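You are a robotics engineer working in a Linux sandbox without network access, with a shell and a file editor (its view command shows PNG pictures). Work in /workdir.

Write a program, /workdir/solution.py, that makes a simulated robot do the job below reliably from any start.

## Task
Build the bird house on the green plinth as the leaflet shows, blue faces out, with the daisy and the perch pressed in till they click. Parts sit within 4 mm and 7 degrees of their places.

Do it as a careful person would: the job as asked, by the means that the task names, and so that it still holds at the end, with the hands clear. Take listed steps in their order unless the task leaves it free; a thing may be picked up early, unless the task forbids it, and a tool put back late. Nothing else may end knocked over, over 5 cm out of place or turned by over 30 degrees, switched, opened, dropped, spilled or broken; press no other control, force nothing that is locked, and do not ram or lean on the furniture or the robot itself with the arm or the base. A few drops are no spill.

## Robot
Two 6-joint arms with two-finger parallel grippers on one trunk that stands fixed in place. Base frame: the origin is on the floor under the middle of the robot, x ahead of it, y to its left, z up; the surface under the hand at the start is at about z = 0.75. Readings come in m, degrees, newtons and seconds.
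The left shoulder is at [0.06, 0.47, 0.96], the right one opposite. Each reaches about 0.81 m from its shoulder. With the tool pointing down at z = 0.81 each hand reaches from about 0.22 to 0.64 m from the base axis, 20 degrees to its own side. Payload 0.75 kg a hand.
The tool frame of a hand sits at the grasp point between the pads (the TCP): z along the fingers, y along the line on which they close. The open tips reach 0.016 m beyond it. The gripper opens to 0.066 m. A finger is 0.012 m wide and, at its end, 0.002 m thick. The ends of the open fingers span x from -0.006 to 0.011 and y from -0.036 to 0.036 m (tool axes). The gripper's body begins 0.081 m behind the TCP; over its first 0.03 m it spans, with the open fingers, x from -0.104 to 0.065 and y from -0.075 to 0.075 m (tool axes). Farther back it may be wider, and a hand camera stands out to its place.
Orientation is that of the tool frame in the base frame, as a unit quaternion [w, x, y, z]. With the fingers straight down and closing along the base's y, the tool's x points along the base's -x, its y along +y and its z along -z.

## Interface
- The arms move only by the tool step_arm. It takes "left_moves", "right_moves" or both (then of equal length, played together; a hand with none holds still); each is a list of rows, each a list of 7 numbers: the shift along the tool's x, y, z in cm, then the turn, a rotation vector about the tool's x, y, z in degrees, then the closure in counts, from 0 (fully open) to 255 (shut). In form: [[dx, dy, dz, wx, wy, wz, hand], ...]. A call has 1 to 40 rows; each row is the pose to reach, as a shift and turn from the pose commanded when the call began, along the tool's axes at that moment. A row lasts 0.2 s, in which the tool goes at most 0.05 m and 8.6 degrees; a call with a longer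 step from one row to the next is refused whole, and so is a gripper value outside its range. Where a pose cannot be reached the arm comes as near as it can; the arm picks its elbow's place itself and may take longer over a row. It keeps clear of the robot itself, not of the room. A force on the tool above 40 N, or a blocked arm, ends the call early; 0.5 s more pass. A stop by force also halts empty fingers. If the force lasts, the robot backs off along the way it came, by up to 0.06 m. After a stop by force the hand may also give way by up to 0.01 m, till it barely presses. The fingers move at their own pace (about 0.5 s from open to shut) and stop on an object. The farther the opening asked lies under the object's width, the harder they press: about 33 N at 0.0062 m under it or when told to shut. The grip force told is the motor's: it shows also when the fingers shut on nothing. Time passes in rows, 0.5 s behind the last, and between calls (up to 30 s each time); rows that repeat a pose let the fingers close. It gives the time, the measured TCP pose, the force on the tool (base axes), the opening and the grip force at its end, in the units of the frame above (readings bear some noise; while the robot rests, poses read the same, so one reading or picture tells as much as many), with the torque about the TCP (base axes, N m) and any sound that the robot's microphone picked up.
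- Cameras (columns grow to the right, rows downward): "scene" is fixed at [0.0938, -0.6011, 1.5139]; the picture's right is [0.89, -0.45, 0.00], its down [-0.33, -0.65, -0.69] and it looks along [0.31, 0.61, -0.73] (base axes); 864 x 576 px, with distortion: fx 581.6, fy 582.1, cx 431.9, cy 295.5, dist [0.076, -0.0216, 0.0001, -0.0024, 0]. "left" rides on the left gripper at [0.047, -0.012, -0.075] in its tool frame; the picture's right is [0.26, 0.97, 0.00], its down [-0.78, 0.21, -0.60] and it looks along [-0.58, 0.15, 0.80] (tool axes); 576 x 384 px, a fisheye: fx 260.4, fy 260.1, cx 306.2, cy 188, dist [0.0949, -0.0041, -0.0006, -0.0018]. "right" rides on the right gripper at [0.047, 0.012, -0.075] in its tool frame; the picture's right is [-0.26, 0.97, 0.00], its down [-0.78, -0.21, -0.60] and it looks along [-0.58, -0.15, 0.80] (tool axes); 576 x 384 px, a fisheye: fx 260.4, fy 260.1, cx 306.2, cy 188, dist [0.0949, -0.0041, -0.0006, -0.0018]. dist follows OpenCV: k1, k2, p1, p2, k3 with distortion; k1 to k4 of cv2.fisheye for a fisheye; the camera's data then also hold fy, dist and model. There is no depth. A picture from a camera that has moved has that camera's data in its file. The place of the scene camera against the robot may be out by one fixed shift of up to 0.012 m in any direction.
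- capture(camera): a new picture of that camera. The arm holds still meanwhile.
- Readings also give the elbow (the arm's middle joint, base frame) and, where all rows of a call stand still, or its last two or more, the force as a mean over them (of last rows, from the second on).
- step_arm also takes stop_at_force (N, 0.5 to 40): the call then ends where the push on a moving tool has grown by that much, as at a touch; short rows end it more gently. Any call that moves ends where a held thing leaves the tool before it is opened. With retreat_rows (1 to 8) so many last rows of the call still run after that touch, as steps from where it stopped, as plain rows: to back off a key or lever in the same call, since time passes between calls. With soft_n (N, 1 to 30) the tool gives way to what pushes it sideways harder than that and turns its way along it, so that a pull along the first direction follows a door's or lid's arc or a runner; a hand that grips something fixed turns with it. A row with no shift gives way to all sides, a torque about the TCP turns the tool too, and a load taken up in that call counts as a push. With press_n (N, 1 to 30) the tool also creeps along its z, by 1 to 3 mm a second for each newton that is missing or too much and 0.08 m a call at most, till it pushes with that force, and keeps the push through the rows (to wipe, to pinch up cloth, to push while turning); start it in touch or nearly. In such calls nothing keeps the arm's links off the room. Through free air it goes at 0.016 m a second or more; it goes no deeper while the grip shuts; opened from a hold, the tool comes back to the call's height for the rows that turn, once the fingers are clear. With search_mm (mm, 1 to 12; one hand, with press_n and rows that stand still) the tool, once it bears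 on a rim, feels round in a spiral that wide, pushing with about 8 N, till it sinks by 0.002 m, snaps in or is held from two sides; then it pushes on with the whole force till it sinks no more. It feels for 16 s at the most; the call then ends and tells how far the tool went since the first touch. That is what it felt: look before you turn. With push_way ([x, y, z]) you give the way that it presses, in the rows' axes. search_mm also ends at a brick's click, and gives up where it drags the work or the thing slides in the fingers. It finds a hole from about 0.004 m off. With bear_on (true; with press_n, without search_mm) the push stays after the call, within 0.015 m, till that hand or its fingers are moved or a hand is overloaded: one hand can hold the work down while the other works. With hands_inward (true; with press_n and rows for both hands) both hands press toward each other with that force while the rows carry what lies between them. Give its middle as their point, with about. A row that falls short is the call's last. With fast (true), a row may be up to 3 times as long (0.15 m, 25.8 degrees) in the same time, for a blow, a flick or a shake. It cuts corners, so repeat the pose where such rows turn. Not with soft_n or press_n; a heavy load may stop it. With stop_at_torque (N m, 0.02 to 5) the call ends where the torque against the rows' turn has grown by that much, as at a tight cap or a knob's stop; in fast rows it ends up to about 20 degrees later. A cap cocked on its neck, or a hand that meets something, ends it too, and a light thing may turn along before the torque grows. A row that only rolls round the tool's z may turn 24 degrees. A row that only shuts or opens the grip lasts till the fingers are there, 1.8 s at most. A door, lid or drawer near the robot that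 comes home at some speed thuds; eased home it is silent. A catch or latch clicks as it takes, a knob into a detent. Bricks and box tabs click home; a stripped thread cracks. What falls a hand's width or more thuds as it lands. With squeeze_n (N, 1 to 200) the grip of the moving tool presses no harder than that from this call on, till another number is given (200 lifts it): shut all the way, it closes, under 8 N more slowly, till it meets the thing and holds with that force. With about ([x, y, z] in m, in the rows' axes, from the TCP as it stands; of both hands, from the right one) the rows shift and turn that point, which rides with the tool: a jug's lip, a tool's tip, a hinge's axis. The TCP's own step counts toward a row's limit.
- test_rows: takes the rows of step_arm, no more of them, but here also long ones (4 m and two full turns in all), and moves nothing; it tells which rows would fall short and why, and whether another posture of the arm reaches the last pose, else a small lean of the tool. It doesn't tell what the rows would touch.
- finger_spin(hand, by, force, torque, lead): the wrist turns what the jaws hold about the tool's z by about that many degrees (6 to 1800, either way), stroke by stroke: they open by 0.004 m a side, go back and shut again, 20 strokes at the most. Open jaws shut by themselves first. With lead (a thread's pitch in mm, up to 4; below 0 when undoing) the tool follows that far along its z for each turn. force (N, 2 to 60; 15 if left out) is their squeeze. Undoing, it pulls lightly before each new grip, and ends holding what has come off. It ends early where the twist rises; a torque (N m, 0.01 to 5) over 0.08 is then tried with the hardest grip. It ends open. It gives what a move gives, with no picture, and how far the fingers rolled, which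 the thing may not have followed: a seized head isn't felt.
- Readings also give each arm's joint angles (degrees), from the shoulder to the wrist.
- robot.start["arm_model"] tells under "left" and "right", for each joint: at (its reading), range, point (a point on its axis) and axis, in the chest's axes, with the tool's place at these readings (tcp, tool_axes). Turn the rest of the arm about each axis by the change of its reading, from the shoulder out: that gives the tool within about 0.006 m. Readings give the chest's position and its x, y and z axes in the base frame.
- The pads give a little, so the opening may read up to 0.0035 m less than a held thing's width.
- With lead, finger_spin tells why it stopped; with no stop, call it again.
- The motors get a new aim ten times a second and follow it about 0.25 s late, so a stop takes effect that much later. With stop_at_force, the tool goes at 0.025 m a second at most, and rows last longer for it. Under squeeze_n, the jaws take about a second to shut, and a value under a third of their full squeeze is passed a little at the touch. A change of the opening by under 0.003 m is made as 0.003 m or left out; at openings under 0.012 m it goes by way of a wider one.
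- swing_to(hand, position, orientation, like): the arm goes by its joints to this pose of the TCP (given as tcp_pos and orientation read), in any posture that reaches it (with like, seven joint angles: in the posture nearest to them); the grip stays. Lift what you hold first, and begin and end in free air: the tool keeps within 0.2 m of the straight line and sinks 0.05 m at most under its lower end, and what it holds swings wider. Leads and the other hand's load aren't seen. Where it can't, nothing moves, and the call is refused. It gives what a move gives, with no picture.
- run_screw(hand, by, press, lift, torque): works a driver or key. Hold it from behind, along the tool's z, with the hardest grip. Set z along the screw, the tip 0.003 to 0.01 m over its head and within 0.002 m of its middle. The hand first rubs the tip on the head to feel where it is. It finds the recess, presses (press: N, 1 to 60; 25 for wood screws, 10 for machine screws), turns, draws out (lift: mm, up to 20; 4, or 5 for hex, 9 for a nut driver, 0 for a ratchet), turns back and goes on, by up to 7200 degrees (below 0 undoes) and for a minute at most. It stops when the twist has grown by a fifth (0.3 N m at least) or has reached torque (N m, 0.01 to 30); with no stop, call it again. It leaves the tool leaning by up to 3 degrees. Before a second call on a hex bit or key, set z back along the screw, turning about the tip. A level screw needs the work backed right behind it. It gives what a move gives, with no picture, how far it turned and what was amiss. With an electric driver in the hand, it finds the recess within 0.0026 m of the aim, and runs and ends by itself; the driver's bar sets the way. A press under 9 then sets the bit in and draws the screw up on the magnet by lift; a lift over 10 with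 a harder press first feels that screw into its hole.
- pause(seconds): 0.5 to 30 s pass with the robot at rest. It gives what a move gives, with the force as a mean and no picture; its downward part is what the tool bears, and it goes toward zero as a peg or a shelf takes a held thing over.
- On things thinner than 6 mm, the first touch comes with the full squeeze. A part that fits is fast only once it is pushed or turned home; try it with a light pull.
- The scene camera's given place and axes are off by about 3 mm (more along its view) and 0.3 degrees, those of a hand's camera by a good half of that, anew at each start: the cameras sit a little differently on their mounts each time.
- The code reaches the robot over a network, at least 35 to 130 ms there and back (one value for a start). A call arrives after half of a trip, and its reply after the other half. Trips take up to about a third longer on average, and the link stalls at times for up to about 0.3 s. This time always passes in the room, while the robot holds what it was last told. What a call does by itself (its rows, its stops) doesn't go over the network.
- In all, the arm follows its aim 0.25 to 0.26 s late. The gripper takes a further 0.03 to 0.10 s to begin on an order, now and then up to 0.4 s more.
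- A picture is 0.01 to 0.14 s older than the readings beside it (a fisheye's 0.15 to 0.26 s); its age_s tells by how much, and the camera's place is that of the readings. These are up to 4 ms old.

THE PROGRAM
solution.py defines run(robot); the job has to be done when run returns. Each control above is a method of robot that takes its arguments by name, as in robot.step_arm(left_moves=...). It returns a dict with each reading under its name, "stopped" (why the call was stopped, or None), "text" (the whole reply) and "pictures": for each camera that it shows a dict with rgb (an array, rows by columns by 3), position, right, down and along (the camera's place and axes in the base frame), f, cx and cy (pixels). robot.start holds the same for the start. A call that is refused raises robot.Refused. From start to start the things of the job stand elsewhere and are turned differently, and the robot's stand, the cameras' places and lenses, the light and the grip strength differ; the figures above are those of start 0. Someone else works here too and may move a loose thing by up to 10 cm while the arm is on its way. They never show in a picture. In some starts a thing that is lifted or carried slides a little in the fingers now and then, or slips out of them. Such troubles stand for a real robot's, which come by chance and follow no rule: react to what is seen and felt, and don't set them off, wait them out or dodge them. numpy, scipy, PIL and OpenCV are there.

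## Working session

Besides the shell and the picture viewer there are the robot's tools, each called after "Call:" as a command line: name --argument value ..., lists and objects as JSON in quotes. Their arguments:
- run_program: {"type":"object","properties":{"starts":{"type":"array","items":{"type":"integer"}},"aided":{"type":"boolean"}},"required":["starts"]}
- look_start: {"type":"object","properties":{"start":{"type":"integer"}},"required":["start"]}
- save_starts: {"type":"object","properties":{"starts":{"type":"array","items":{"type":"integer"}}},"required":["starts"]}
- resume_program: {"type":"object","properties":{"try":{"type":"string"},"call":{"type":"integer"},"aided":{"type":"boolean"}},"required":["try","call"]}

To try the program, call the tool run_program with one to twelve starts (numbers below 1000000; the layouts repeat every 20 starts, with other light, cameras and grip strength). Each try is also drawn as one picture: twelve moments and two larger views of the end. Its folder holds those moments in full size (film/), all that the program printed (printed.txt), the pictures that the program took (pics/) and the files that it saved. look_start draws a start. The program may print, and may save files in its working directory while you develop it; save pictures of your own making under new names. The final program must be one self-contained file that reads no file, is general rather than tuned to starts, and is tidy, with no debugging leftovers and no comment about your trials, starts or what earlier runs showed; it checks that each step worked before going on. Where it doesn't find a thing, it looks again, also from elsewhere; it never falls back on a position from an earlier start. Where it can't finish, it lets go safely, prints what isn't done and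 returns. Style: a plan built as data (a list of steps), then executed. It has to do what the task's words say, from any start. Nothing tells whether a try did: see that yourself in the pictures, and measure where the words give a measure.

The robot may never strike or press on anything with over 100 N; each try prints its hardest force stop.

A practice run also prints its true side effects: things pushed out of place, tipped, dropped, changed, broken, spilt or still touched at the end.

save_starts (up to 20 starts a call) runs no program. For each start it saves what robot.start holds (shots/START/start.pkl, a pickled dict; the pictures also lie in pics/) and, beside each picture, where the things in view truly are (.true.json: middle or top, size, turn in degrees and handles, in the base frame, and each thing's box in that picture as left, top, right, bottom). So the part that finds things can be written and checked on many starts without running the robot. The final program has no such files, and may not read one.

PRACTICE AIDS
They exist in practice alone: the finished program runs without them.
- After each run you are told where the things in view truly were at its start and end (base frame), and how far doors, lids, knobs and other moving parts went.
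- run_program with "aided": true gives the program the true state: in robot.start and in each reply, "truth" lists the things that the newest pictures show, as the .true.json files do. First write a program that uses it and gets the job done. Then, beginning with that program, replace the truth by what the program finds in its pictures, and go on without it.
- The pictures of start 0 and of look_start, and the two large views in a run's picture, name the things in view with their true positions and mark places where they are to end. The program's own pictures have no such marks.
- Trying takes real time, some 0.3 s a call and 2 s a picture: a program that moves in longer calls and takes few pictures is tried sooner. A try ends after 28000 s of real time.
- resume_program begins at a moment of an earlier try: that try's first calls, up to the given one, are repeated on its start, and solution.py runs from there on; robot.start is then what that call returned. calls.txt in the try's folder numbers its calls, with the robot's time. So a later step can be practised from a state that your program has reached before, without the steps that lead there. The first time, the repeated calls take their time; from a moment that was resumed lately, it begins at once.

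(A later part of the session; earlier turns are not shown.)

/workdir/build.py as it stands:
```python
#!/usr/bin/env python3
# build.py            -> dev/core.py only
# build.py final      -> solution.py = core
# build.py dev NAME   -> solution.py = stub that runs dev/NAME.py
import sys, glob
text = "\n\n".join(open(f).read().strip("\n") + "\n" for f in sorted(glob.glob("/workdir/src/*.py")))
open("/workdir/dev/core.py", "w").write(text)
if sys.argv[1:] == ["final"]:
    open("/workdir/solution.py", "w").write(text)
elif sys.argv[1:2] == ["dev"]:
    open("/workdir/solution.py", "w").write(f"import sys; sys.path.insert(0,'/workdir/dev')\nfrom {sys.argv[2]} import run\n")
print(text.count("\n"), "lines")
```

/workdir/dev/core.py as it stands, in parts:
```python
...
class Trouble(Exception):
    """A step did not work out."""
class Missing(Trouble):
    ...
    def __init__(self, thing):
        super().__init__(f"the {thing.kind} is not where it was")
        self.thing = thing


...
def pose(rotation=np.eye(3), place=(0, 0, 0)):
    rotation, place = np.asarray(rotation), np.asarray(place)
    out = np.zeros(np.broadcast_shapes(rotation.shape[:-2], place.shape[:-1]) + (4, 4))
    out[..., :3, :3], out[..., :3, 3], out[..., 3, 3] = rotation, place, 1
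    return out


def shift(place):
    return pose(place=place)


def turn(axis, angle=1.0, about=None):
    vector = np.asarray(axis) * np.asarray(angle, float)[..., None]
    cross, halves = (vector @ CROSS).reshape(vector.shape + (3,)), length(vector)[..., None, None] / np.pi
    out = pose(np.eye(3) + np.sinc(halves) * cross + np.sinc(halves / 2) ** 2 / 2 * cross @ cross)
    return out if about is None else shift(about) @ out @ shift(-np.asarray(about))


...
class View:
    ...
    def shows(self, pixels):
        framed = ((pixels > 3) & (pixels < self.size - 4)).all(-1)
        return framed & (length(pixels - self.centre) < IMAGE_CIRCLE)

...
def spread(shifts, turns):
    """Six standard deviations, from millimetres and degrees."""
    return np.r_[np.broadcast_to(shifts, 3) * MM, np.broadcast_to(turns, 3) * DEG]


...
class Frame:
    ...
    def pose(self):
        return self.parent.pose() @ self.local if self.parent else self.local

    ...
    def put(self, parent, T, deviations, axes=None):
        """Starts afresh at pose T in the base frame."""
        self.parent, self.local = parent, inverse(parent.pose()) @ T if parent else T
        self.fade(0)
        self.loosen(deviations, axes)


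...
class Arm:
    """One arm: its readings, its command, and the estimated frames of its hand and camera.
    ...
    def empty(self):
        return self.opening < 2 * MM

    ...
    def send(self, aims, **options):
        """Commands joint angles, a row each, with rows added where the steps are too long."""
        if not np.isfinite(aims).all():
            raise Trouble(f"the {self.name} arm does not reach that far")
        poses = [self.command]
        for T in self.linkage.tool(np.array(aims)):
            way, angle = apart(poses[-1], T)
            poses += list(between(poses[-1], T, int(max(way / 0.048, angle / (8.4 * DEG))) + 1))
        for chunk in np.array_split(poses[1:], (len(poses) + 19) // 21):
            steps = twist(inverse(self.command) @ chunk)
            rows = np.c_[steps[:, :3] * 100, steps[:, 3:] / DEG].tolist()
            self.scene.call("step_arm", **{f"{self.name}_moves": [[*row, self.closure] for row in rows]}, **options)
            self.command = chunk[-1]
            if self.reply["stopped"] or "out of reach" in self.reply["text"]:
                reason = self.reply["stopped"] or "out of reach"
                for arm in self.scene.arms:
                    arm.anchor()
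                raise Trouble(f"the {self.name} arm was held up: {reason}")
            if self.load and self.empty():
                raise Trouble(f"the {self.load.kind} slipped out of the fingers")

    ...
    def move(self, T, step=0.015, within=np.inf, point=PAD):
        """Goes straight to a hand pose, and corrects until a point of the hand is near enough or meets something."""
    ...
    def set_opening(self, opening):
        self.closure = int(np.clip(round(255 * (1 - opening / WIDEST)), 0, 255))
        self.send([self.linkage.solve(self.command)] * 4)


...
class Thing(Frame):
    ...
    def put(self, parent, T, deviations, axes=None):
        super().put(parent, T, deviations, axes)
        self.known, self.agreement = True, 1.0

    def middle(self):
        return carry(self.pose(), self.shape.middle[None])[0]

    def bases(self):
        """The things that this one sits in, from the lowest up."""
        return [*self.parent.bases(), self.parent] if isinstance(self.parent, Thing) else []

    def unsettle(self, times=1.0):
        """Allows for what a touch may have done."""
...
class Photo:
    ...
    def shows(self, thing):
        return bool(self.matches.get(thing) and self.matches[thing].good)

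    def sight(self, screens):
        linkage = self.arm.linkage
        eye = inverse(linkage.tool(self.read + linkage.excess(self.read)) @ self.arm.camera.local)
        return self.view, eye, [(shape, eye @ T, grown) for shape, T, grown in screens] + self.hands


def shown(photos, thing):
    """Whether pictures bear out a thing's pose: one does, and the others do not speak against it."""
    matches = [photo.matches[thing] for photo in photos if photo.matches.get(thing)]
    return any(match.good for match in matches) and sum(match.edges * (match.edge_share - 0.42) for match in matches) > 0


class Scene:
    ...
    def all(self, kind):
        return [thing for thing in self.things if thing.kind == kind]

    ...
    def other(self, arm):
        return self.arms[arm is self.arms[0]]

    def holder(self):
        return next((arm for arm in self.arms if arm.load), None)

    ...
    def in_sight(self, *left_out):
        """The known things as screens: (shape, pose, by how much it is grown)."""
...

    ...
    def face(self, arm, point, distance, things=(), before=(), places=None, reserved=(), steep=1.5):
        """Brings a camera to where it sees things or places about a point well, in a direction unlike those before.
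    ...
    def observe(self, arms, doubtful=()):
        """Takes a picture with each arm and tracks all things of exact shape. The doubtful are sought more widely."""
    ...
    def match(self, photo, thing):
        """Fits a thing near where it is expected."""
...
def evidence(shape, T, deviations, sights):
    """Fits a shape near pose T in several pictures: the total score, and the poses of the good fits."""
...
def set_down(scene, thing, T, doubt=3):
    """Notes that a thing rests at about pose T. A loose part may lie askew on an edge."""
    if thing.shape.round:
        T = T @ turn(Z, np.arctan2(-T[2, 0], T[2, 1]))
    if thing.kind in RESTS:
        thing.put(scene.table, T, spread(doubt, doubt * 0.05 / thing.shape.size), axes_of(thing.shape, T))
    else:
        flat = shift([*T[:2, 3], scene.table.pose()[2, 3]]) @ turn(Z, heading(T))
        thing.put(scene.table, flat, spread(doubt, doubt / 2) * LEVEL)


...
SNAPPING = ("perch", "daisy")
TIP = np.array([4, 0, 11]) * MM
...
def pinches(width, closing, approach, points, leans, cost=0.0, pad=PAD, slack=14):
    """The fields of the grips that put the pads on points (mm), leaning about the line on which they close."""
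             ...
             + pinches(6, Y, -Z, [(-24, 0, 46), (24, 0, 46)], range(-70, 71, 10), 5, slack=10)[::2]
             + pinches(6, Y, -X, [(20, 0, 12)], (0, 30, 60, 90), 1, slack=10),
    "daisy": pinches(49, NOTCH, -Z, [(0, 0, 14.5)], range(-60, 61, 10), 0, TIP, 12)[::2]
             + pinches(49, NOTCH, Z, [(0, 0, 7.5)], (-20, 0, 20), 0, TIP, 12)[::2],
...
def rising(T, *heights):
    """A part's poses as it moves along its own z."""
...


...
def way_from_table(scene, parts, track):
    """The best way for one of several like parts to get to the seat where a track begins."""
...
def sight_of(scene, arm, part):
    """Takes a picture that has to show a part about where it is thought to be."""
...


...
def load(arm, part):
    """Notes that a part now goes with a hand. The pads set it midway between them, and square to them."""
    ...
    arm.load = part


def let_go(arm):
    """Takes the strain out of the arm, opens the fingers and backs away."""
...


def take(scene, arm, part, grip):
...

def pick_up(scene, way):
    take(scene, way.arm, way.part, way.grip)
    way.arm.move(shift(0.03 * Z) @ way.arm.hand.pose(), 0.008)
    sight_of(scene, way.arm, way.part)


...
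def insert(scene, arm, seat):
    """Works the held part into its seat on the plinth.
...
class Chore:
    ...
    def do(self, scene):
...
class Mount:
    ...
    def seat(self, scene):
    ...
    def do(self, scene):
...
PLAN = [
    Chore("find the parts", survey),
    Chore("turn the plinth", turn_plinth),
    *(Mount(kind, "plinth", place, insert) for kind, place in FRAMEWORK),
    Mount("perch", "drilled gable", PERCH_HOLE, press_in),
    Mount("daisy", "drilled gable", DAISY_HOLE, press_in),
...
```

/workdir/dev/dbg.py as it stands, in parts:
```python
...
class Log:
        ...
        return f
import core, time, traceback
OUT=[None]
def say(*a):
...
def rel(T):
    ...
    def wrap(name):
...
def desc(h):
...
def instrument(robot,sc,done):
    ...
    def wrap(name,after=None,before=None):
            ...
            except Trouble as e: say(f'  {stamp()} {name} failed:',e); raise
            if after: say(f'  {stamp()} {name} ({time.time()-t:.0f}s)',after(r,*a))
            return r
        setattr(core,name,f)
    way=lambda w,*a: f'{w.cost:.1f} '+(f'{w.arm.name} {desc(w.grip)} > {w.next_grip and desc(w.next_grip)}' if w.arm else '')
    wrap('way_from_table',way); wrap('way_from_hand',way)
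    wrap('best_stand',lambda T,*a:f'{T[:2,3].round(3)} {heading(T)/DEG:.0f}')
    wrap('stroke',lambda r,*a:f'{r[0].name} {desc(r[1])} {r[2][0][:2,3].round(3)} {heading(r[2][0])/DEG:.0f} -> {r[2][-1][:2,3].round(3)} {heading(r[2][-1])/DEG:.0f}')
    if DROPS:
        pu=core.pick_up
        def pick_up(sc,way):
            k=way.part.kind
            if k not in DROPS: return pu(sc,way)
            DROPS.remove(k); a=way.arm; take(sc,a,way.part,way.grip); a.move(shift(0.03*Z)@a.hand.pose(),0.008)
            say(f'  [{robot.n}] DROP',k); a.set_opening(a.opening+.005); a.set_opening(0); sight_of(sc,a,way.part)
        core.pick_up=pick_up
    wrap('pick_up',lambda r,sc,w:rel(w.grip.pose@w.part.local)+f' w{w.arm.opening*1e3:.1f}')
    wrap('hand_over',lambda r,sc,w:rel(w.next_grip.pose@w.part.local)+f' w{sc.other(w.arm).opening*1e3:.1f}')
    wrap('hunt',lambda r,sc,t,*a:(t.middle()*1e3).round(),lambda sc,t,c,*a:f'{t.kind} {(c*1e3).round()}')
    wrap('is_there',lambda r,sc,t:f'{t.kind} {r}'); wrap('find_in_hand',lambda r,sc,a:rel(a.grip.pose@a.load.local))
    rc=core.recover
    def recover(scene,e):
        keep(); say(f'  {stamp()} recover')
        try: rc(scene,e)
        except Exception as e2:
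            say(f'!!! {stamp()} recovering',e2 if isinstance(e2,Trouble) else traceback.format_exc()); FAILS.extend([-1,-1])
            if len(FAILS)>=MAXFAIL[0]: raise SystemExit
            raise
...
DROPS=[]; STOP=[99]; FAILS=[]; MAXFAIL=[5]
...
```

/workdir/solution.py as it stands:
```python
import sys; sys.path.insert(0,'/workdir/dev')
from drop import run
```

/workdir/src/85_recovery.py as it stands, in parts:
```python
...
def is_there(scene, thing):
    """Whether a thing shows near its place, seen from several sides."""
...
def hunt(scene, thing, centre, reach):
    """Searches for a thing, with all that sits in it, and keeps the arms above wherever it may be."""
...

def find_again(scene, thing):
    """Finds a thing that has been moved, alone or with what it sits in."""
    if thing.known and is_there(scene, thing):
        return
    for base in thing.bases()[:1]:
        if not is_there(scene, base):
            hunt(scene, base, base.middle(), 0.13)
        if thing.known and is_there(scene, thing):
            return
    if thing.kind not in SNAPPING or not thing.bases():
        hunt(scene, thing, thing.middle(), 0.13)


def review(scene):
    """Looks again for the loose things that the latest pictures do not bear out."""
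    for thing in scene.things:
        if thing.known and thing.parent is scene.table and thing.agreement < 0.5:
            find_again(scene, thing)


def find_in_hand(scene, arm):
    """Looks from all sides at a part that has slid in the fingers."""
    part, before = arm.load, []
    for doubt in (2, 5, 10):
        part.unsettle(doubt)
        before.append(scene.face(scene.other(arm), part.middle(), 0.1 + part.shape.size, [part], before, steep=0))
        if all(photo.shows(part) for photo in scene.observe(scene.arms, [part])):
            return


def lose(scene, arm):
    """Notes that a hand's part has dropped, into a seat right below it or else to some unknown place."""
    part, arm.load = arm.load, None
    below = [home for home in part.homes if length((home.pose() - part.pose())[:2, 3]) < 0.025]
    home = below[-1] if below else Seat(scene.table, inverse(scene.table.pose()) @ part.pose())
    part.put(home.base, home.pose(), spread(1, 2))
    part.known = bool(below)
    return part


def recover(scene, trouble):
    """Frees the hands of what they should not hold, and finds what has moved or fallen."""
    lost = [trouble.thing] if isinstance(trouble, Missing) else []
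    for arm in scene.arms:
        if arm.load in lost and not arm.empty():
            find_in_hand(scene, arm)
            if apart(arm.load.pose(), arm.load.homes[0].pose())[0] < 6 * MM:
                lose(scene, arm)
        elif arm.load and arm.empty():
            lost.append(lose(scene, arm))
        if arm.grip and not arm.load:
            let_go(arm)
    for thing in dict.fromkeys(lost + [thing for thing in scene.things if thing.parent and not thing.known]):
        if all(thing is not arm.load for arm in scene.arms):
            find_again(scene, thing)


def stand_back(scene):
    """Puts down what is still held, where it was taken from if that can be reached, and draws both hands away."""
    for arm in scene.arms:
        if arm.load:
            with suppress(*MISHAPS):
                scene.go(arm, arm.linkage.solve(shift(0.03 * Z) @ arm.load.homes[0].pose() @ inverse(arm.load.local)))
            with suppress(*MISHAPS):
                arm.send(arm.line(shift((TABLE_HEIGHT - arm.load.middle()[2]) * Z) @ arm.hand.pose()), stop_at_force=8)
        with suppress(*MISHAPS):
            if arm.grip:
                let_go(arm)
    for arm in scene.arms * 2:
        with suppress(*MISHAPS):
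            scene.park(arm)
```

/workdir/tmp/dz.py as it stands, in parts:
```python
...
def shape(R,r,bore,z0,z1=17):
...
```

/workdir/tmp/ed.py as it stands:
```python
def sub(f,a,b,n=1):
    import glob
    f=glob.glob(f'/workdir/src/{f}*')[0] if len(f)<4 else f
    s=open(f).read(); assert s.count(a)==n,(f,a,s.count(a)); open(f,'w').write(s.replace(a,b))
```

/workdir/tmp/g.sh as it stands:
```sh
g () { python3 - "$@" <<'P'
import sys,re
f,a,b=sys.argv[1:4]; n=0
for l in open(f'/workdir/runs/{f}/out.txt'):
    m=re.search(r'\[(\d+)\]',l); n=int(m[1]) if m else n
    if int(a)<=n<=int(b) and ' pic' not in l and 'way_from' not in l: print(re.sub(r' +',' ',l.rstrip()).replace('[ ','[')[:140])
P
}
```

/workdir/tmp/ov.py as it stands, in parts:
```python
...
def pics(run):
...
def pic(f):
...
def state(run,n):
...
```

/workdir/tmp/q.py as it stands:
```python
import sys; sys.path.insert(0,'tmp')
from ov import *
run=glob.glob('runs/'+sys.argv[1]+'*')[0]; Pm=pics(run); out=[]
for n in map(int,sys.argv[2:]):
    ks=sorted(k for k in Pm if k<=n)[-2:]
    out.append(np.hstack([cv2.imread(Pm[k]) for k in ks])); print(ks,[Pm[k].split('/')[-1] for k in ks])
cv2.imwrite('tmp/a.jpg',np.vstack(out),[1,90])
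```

```bash
cd /workdir; h() { awk -v a=$2 -v b=$3 '{ if (match($0,/\[[0-9]+\]/)) n=substr($0,RSTART+1,RLENGTH-2)+0; if (n>=a && n<=b) print }' runs/$1/out.txt | grep -v " pic \|   seen\|   hover\|   enter\|   rock\|   push_home\|   F " | sed 's/  */ /g;s/\[ /[/g' | cut -c1-130; }; grep -h "DROP" -A7 runs/050_start{66,67,69,70,72,73}/out.txt | grep "DROP\|pick_up\|find_in\|is_there\|hunt" | sed 's/  */ /g;s/\[ /[/g;s/ [0-9]*s / /;s/([0-9]*s)//' | cut -c1-90 | awk '/DROP/{printf "\n%s |",$0;next}{sub(/^ ?\[[0-9]+\]/,"");printf "%s |",$0}' | grep -v "DROP perch\|DROP daisy\|DROP roof" | sed 's/pick_up failed: the//; s/ is not where it was/ missing/;s/slipped out of the fingers/out/' | cut -c1-170; echo; h 050_start67 490 533 | head -24
```

```text
 [146] DROP post |  post missing |
 [187] DROP post |  post missing | find_in_hand  [-0.18 -2.98 -30.97]mm [-1.55 0.31 0.07]deg |
 [834] DROP fence |  fence out | is_there  fence False |
 [139] DROP post |  post missing | find_in_hand  [0.3 -0.13 -28.09]mm [0.09 -0.24 -0.07]deg |
 [174] DROP post | pick_up  [3.02 -0.09 -29.19]mm [-0.06 -1.82 1.03]deg w21.5 |
 [362] DROP wall |  wall out | is_there  wall True |
 [388] DROP wall | pick_up  [-1.09 -0.69 -1.78]mm [0.47 -0.41 0.09]deg w5.0 |
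 [505] DROP plain gable | pick_up  [-0.64 1.35 -2.59]mm [0.03 -0.7 1.82]deg w5.0 | hunt plain gable [463. 363. 913.] |
 [157] DROP post |  post missing |
 [202] DROP post |  post missing |
 [418] DROP wall |  wall out | is_there  wall True |
 [443] DROP wall |  wall out | is_there  wall True |
 [576] DROP plain gable | pick_up  [-3.52 1.43 -3.3 ]mm [-0.04 0.69 1.87]deg w4.8 |
 [135] DROP post | pick_up  [-0.89 2.46 -8.66]mm [1.34 1.06 -0.08]deg w21.3 |
 [237] DROP post |  post missing |
 [826] DROP fence |  fence out | is_there  fence True |
 [851] DROP fence |  fence out | is_there  fence False |
 [171] DROP post |  post missing |
 [218] DROP post |  post missing |
 [858] DROP fence |  fence out | is_there  fence True |
 [886] DROP fence |  fence out | is_there  fence True |
 [151] DROP post | pick_up  [-0.74 -2.78 -9.26]mm [-0.76 0.9 0.41]deg w21.3 |
 [213] DROP post | pick_up  [0.84 0.09 -28.72]mm [-0.17 -0.22 -0.24]deg w21.0 |
 [344] DROP wall | pick_up  [2.73 0.14 -4.56]mm [1.86 -6.37 0.53]deg w4.8 |
 [408] DROP wall |  wall out | is_there  wall True |
 [485] DROP plain gable |  plain gable out | is_there  plain gable True |
 [559] DROP drilled gable | pick_up  [1.16 -0.11 -5.5 ]mm [0.57 -0.68 1.4 ]deg w4.8 |
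 [842] DROP fence |  fence out | is_there  fence False |
 [903] DROP fence |  fence out | is_there  fence True |

 final 0.3mm 0.3deg 
=== [492] 993s step 8 fit a plain gable to the plinth cpu 125
 [492] 994s way_from_table (0s) 1.2 left 15deg@[0. 0. 132.]w6 > None
 [505] DROP plain gable
 [509] 1015s pick_up (21s) [-0.64 1.35 -2.59]mm [0.03 -0.7 1.82]deg w5.0
 [509] 1015s way_from_hand (0s) 0.5 left 16deg@[2. -1. 135.]w6 > None
[510] >>> stopped in row 5 (left hand): the held thing left the tool; the commanded pose is now the measured one
!!! [512] 1018s the left arm was held up: stopped in row 5 (left hand): the held thing left the tool; the commanded pose is now th
 [512] 1018s recover
 [515] 1021s hunt plain gable [463. 363. 913.]
[522] search plain gable 2s [(5.3, 2, [363.0, 398.0, 783.0])]
[532] search plain gable 2s [(10.6, 2, [364.0, 417.0, 790.0])]
 [532] 1042s hunt (22s) [364. 417. 790.]
=== [532] 1042s step 8 fit a plain gable to the plinth cpu 133
 [532] 1042s way_from_table (0s) inf 
!!! [532] 1042s no hand can take the plain gable
 [532] 1043s recover
=== [532] 1043s step 8 fit a plain gable to the plinth cpu 133
 [532] 1043s way_from_table (0s) inf 
!!! [532] 1043s no hand can take the plain gable
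 [532] 1043s recover
=== [532] 1043s step 8 fit a plain gable to the plinth cpu 133
 [532] 1043s way_from_table (0s) inf 
!!! [532] 1043s no hand can take the plain gable
```

```bash
cd /workdir; cat > tmp/rp.py <<'P'
import sys; sys.path.insert(0,'tmp')
from ov import *
import core,re
class Replay:
    """feeds a run's logged replies from call n on"""
    class Refused(Exception): pass
    def __init__(s,run,n,L=None): s.L=L or load(run); s.n=n; s.Pm=pics(run); s.start=s.L[0][2]
    def __getattr__(s,name):
        def f(**kw):
            s.n+=1; nm,k,r=s.L[s.n]
            if nm!=name: raise SystemExit(f'diverged at {s.n}: {name} vs {nm}')
            if nm=='capture': r={**r,'pictures':{k['camera']:pic(s.Pm[s.n])}}
            return r
        return f
def steps(run):
    return [(int(m[1]),int(m[2])) for l in open(run+'/out.txt') if (m:=re.match(r'=== \[(\d+)\] \d+s step (\d+)',l))]
P
cat > tmp/sb.py <<'P'
import sys; sys.path.insert(0,'tmp')
from rp import *
class Stop(Exception): pass
for run in sorted(sum((glob.glob(f'runs/{r}*') for r in sys.argv[1:]),[])):
    L=load(run); txt=open(run+'/out.txt').read(); drops=[int(x) for x in re.findall(r'\[(\d+)\] DROP',txt)]; row=run[5:]+' '
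    S=steps(run)
    for (n,i),(n2,_) in zip(S,S[1:]+[(9999,0)]):
        sc=state(run,n)
        if i<2 or sc.holder() or n2==n: continue
        sc.robot=Replay(run,n,L); drop=any(n<=d<n2 for d in drops)
        def pick_up(sc,way):
            a,part=way.arm,way.part; take(sc,a,part,way.grip); a.move(shift(0.03*Z)@a.hand.pose(),0.008)
            if drop: a.set_opening(a.opening+.005); a.set_opening(0)
            T0=part.pose(); photos=sc.observe([a],[part]); sights=[p.sight(sc.in_sight(part)) for p in photos]
            h,k=(evidence(part.shape,T,spread(1,2),sights)[0] for T in (part.homes[0].pose(),part.pose()))
            raise Stop(f"{'*' if drop else ''}{part.kind[:2]}{'' if shown(photos,part) else '!'}:{h:.0f}/{k:.0f} ")
        core.pick_up=pick_up
        try: PLAN[i].do(sc)
        except Stop as e: row+=str(e)
        except (Trouble,SystemExit) as e: row+='- '
    print(row,flush=True)
P
(timeout 500 python3 tmp/sb.py 050_start66 050_start67 050_start69 > tmp/o1.txt 2>&1 & timeout 500 python3 tmp/sb.py 050_start7 > tmp/o2.txt 2>&1; wait); tail -5 tmp/o1.txt tmp/o2.txt
```

```text
tail: option used in invalid context -- 5
```

```bash
cd /workdir; cat tmp/o1.txt tmp/o2.txt | cut -c1-260
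```

```text
050_start66 *po!:5/-1 *po!:5/-0 po:2/7 po:4/12 po:-2/7 po:-0/7 wa:2/4 wa:3/2 pl:4/4 dr:-2/8 - pe:0/5 - da:-4/9 - - fe:-4/9 - 
050_start67 *po!:6/1 *po:6/6 po:1/7 po:1/7 po:1/7 - *wa:-3/3 wa:-1/3 *pl:5/4 - 
050_start69 *po!:6/1 *po!:6/1 po:1/8 po:1/9 po:0/8 po:1/8 - - wa:-1/6 wa:-0/3 *pl:6/4 - 
050_start70 *po:6/2 *po!:7/-3 po:-0/8 po:1/9 - wa:-2/7 wa:1/4 pl:5/8 dr:0/9 - pe:-2/3 - da:-5/8 - - fe:-4/10 fe:-2/6 - ro:-1/11 
050_start72 *po!:5/-1 *po!:5/-1 po:-1/7 po:1/8 po:0/8 po:0/8 wa:-0/3 wa:1/3 pl:1/6 dr:4/8 - pe:-2/5 - da:-5/9 - - fe:-4/11 fe:2/8 - ro:-4/11 
050_start73 *po:5/2 *po:6/6 po:-0/8 po:0/7 *wa:2/5 - wa:1/5 - pl:5/9 *dr:5/6 - pe:-4/5 - da:-2/8 - - fe:-2/11 - 
```

```bash
cd /workdir; python3 - <<'P'
import sys; sys.path.insert(0,'tmp')
from ed import sub
sub('78','''def pick_up(scene, way):
    take(scene, way.arm, way.part, way.grip)
    way.arm.move(shift(0.03 * Z) @ way.arm.hand.pose(), 0.008)
    sight_of(scene, way.arm, way.part)
''','''def lose(scene, arm):
    """Notes that a hand's part has dropped."""
    part, arm.load = arm.load, None
    part.put(scene.table, part.pose(), spread(1, 1))
    part.known = False
    let_go(arm)


def left_behind(scene, part, photo, margin):
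    """Whether a picture shows a held part about as plainly where it was taken from as in the hand."""
    sights = [photo.sight(scene.in_sight(part))]
    home, held = (evidence(part.shape, T, spread(1, 2), sights)[0] for T in (part.homes[0].pose(), part.pose()))
    return home > max(4 - margin, held - margin)


def check_hold(scene, arm):
    """Looks from several sides at a part that may have slid in the fingers, or even back to where it stood."""
    part, watcher, before = arm.load, scene.other(arm), []
    for doubt in (2, 5, 10):
        part.unsettle(doubt)
        before.append(scene.face(watcher, part.middle(), 0.1 + part.shape.size, [part], before, steep=0))
        photos = scene.observe([watcher, arm], [part])
        if left_behind(scene, part, photos[0], 0.7):
            return lose(scene, arm)
        if all(photo.shows(part) for photo in photos):
            return


def pick_up(scene, way):
    arm, part = way.arm, way.part
    take(scene, arm, part, way.grip)
    arm.move(shift(0.03 * Z) @ arm.hand.pose(), 0.008)
    photo, = scene.observe([arm], [part])
    if not shown([photo], part) or left_behind(scene, part, photo, 2):
        check_hold(scene, arm)
    if not arm.load:
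        raise Trouble(f"the {part.kind} did not come up with the hand")
''')
s=open('src/85_recovery.py').read()
a=s.index('def find_again'); b=s.index('def stand_back')
s=s[:a]+'''def find_again(scene, thing):
    """Finds a thing that has dropped, or that has been moved, alone or with what it sits in."""
    if thing.known:
        if is_there(scene, thing):
            return
        for base in thing.bases()[:1]:
            if not is_there(scene, base):
                hunt(scene, base, base.middle(), 0.13)
            if is_there(scene, thing) or thing.kind in SNAPPING:
                return
    last = thing.middle()
    while thing.homes:
        home = thing.homes.pop()
        thing.put(home.base, home.pose(), spread(1, 2))
        if is_there(scene, thing):
            return
    hunt(scene, thing, last, 0.13)


def review(scene):
    """Looks again for the loose things that the latest pictures do not bear out."""
    for thing in scene.things:
        if thing.known and thing.parent is scene.table and thing.agreement < 0.5:
            find_again(scene, thing)


def recover(scene, trouble):
    """Frees the hands of what they should not hold, and finds what has moved or fallen."""
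    lost = [trouble.thing] if isinstance(trouble, Missing) else []
    for arm in scene.arms:
        if arm.load and arm.empty():
            lose(scene, arm)
        elif arm.load in lost:
            check_hold(scene, arm)
        elif arm.grip and not arm.load:
            let_go(arm)
    for thing in dict.fromkeys(lost + [thing for thing in scene.things if thing.parent and not thing.known]):
        if all(thing is not arm.load for arm in scene.arms):
            find_again(scene, thing)


'''+s[b:]
open('src/85_recovery.py','w').write(s)
sub('76','''             + pinches(6, Y, -X, [(20, 0, 12)], (0, 30, 60, 90), 1, slack=10),''','''             + pinches(6, Y, -X, [(20, 0, 12)], (0, 30, 60, 90), 1, slack=10)
             + pinches(60, X, Y, [(0, -2.5, z) for z in (10, 28, 46)], (-10, 0, 10), 2, TIP),''')
s=open('dev/dbg.py').read()
s=s.replace("wrap('find_in_hand',lambda r,sc,a:rel(a.grip.pose@a.load.local))","wrap('check_hold',lambda r,sc,a:rel(a.grip.pose@a.load.local) if a.load else 'LEFT BEHIND')")
a=s.index("    if DROPS:"); b=s.index("    wrap('pick_up',")
s=s[:a]+'''    if DROPS:
        mv=Arm.move
        def move(s,*a,**k):
            mv(s,*a,**k)
            if s.load and s.load.kind in DROPS and sys._getframe(1).f_code.co_name=='pick_up':
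                DROPS.remove(s.load.kind); say(f'  [{robot.n}] DROP',s.load.kind); s.set_opening(s.opening+.005); s.set_opening(0)
        Arm.move=move
'''+s[b:]
s=s.replace("import core, time, traceback","import core, time, traceback, sys")
open('dev/dbg.py','w').write(s)
P
./build.py; cat > tmp/t66.py <<'P'
import sys,time; sys.path.insert(0,'tmp')
from rp import *
for run in ('runs/050_start66','runs/050_start73'):
    n=steps(run)[-1][0]; sc=state(run,n); seat=PLAN[13].seat(sc); part=[t for t in sc.all('fence') if t.parent is not sc.all('plinth')[0]][0]
    print(part.middle()*1e3,part.pose()[:3,:3].round(2)[2])
    t=time.time(); w=way_from_table(sc,[part],rising(seat.pose(),0,.01,.032)); print(w.cost,w.grip and desc(w.grip),w.next_grip and desc(w.next_grip),time.time()-t)
P
python3 tmp/t66.py;  h() { awk -v a=$2 -v b=$3 '{ if (match($0,/\[[0-9]+\]/)) n=substr($0,RSTART+1,RLENGTH-2)+0; if (n>=a && n<=b) print }' runs/$1/out.txt | grep -v " pic \|   seen\|   hover\|   enter\|   rock\|   push_home\|   F " | sed 's/  */ /g;s/\[ /[/g' | cut -c1-130; }; declare -f h >> tmp/g.sh; h 050_start66 834 936 | head -24; grep -B6 "cannot be tilted" runs/050_start66/out.txt | grep -v " pic" | cut -c1-150
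```

```text
2469 lines
[ 501.56 -432.75  778.59] [0.01 1.   0.02]
15.024564716569817 90deg@[ 0.  8. 45.]w60 150deg@[-20.   0.  12.]w6 1.1978685855865479
[ 456.5  -275.42  764.52] [ 0.   -0.91 -0.41]
10.39032003871055 100deg@[ 0. -7.  8.]w60 10deg@[ 0.  0. 44.]w60 0.2650330066680908
 [834] DROP fence
 [836] 1611s pick_up failed: the fence slipped out of the fingers
!!! [836] 1611s the fence slipped out of the fingers
 [836] 1611s recover
 [848] 1627s is_there (14s) fence False
 [857] 1638s is_there (11s) right board True
 [866] 1654s is_there (16s) fence False
 [866] 1654s hunt fence [523. -434. 796.]
[872] search fence 3s [(15.2, 2, [500.0, -432.0, 778.0])]
[881] search fence 2s [(21.8, 3, [499.0, -432.0, 779.0])]
 [881] 1679s hunt (25s) [499. -432. 779.]
=== [881] 1679s step 12 fit a fence to the plinth cpu 197
 [881] 1680s way_from_table (0s) 2.4 right 20deg@[0. -0. 44.]w60 > None
[886] >>> right hand out of reach, approached as far as the arm can: row 4 (row 4: the arm can't take that pose from this posture;
 [888] 1688s pick_up failed: the right arm was held up: out of reach
!!! [888] 1688s the right arm was held up: out of reach
 [888] 1688s recover
=== [888] 1688s step 12 fit a fence to the plinth cpu 198
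 [888] 1688s way_from_table (0s) 3.7 right 10deg@[0. 0. 44.]w60 > None
 [902] 1703s pick_up (15s) [0.13 -1.02 -0.45]mm [-0.33 -0.32 -0.01]deg w58.8
 [902] 1703s way_from_hand (0s) 2.9 right 10deg@[0. 1. 44.]w60 > None
 final 0.7mm 0.2deg 
=== [934] 1766s step 13 fit a fence to the plinth cpu 208
 [934] 1766s way_from_table (0s) inf 
  [452] 967s way_from_hand (0s) 6.3 left 57deg@[15.  1. 95.]w6 > None
[458]   seen  slip [-2.   0.8  1.6][5.1 4.5 3.4] plinth [-0.1  0.1 -0.1] 
!!! [458] 986s the wall cannot be tilted over its place
```

```bash
cd /workdir; python3 - <<'P'
import sys; sys.path.insert(0,'tmp')
from ed import sub
sub('85','''    last = thing.middle()
    while thing.homes:
        home = thing.homes.pop()
        thing.put(home.base, home.pose(), spread(1, 2))
        if is_there(scene, thing):
            return
    hunt(scene, thing, last, 0.13)
''','''    while thing.homes:
        home, last = thing.homes.pop(), thing.pose()
        thing.put(home.base, home.pose(), spread(1, 2))
        if is_there(scene, thing):
            thing.homes = []
            return
        thing.put(scene.table, last, spread(1, 1))
    hunt(scene, thing, thing.middle(), 0.13)
''')
sub('78','''    way, arm.load, arm.grip = arm.grip.standoff, None, None
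''','''    if arm.load and arm.load.parent is not arm.scene.other(arm).hand:
        arm.load.homes = []
    way, arm.load, arm.grip = arm.grip.standoff, None, None
''')
P
./build.py; . tmp/g.sh; h 050_start66 395 500 | head -20; g 050_start66 450 480 | head; h 050_start69 84 150 | tail -12; h 050_start70 360 420 | head -14
```

```text
2472 lines
 [402] 872s pick_up (23s) [-4.46 0.97 -6.66]mm [1.73 -1.35 0.23]deg w4.9
 [402] 872s way_from_hand (0s) 1.0 left 14deg@[7. 2. 87.]w6 > None
 final 0.6mm 0.4deg 
=== [438] 947s step 7 fit a wall to the plinth cpu 122
 [438] 948s way_from_table (1s) 8.5 left 45deg@[18. 0. 82.]w6 > 30deg@[-18. 0. 82.]w6
 [452] 967s pick_up (18s) [22.25 0.43 -14.17]mm [0.58 -11.75 0.44]deg w4.9
 [452] 967s way_from_hand (0s) 6.3 left 57deg@[15. 1. 95.]w6 > None
!!! [458] 986s the wall cannot be tilted over its place
 [458] 986s recover
=== [458] 986s step 7 fit a wall to the plinth cpu 127
 [458] 986s way_from_hand (0s) 7.8 left 52deg@[15. -1. 97.]w6 > 15deg@[-18. 0. 82.]w6
 [479] 1026s hand_over (40s) [0.23 0.14 0.19]mm [0.01 0.14 -0.07]deg w4.9
 [479] 1026s way_from_hand (0s) 3.4 right 15deg@[-18. -0. 82.]w6 > None
[458] seen slip [-2. 0.8 1.6][5.1 4.5 3.4] plinth [-0.1 0.1 -0.1]
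!!! [458] 986s the wall cannot be tilted over its place
 [458] 986s recover
=== [458] 986s step 7 fit a wall to the plinth cpu 127
 [479] 1026s hand_over (40s) [0.23 0.14 0.19]mm [0.01 0.14 -0.07]deg w4.9
 [88] TRUTH bird house plinth [337. 77. 763.] -87.0 0
!!! [90] 326s the plinth is not where it was
 [90] 326s recover
 [101] 347s is_there (21s) plinth False
 [101] 347s hunt plinth [424. 60. 762.]
[107] search plinth 3s [(24.3, 2, [338.0, 79.0, 763.0])]
 [107] 357s hunt (10s) [338. 79. 762.]
=== [107] 358s step 1 turn the plinth cpu 79
 [107] 364s best_stand (6s) [0.35 0.06] -14
 [107] 364s stroke (0s) right 10deg@[78. -35. 27.]w34 [0.34 0.08] -87 -> [0.35 0.06] -14
=== [145] 418s step 2 fit a post to the plinth cpu 86
 [145] 419s way_from_table (1s) 0.7 left 0deg@[0. 0. 75.]w22 > None
 final 0.1mm 0.2deg 
=== [380] 838s step 6 fit a wall to the plinth cpu 115
 [380] 839s way_from_table (1s) 0.9 left 0deg@[0. 0. 80.]w6 > None
 [386] 849s pick_up failed: the wall is not where it was
!!! [386] 849s the wall is not where it was
 [386] 849s recover
 [397] 863s is_there (14s) wall True
=== [397] 863s step 6 fit a wall to the plinth cpu 118
 [397] 863s way_from_table (0s) 1.0 left 0deg@[0. 0. 80.]w6 > None
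 [413] 884s pick_up (21s) [-0. 0.52 0.72]mm [0.23 0.69 0.15]deg w4.9
 [413] 884s way_from_hand (0s) 0.5 left 1deg@[-1. -0. 79.]w6 > None
```

```bash
cd /workdir; python3 - <<'P'
import sys; sys.path.insert(0,'tmp')
from ed import sub
sub('78','''    if arm.load and arm.load.parent is not arm.scene.other(arm).hand:
        arm.load.homes = []
''','')
sub('85','''            thing.homes = []
''','')
sub('72','''    if thing.shape.round:
        T = T @ turn(Z, np.arctan2(-T[2, 0], T[2, 1]))
''','''    thing.homes = []
    if thing.shape.round:
        T = T @ turn(Z, np.arctan2(-T[2, 0], T[2, 1]))
''')
P
./build.py; grep "^\[38[0-9]\]\|^\[39[0-9]\]\|^\[40[0-9]\]" runs/050_start70/out.txt | cut -c1-170; python3 tmp/q.py 050_start70 386
```

```text
2470 lines
[380] l pic plinth:234/0.98 post:51/0.95 roof:149/0.98 leftbo:133/0.97 post:91/0.98 post:90/0.99 rightb:126/0.95
[380] r pic plinth:170/0.99 post:87/0.96 roof:40/0.98 leftbo:124/0.88 post:105/0.93 post:110/0.95 post:59/0.84 wall:62/0.48!0.3 drille:55/0.78 rightb:50/0.94
[380]   seen [0.1  0. -20. ][0.1 -0.2 -0. ] slip [-0.   0.1 -0.1][ 0.2  0.1 -0. ] plinth [ 0.2  0.1 -0.1] 
[386] l pic leftbo:236/0.84 wall:68/0.66!0.0 plinth:55/0.87 post:82/0.93 post:94/0.92 wall:110/0.55 drille:212/0.82 plaing:37/0.40!0.9
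[390] l pic leftbo:349/0.86 wall:147/0.81 plinth:35/1.00 post:24/0.96 wall:135/0.30!0.5 drille:76/0.92
[393] l pic leftbo:356/0.84 wall:145/0.88 plinth:41/1.00 post:23/0.92 wall:104/0.31!0.6 drille:65/0.87
[397] l pic leftbo:156/0.81 wall:109/0.71 wall:76/0.33!1.0 drille:49/0.62
[402] l pic leftbo:236/0.92 wall:68/0.80 plinth:60/0.98 post:77/0.90 post:94/0.93 wall:104/0.47!0.5 drille:212/0.93 plaing:35/0.44!0.9
[405] l pic leftbo:225/0.91 wall:78/0.86 plinth:62/0.99 post:76/0.89 post:83/0.99 wall:111/0.50!0.5 drille:136/0.81
[380, 386] ['425_right.png', '432_left.png']
```

View /workdir/tmp/a.jpg

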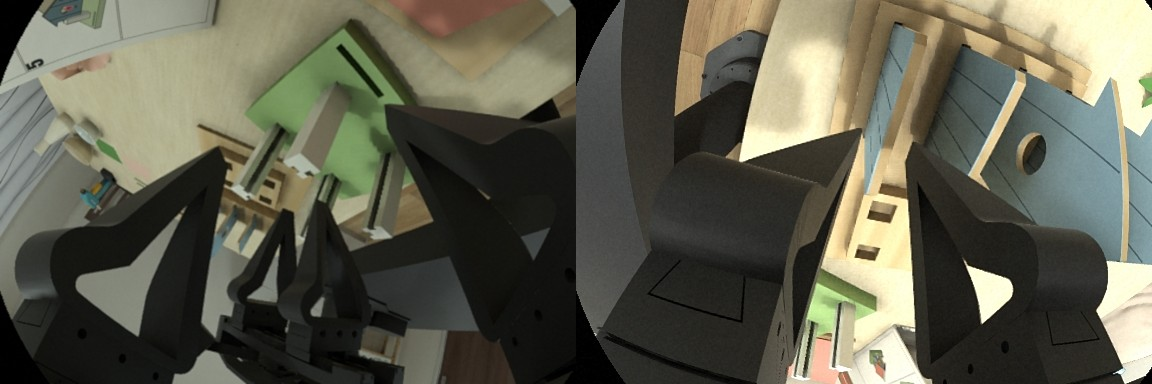

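```bash
cd /workdir; python3 - <<'P'
import sys; sys.path.insert(0,'tmp')
from ed import sub
sub('70','if sum(match.edges * (0.65 - match.edge_share) for _, match in matches) < 3:','if fits and sum(match.edges * (0.65 - match.edge_share) for _, match in matches) < 3:')
P
./build.py dev drop; python3 -c "
import sys; sys.path.insert(0,'dev'); import drop"
```

```text
2470 lines
```

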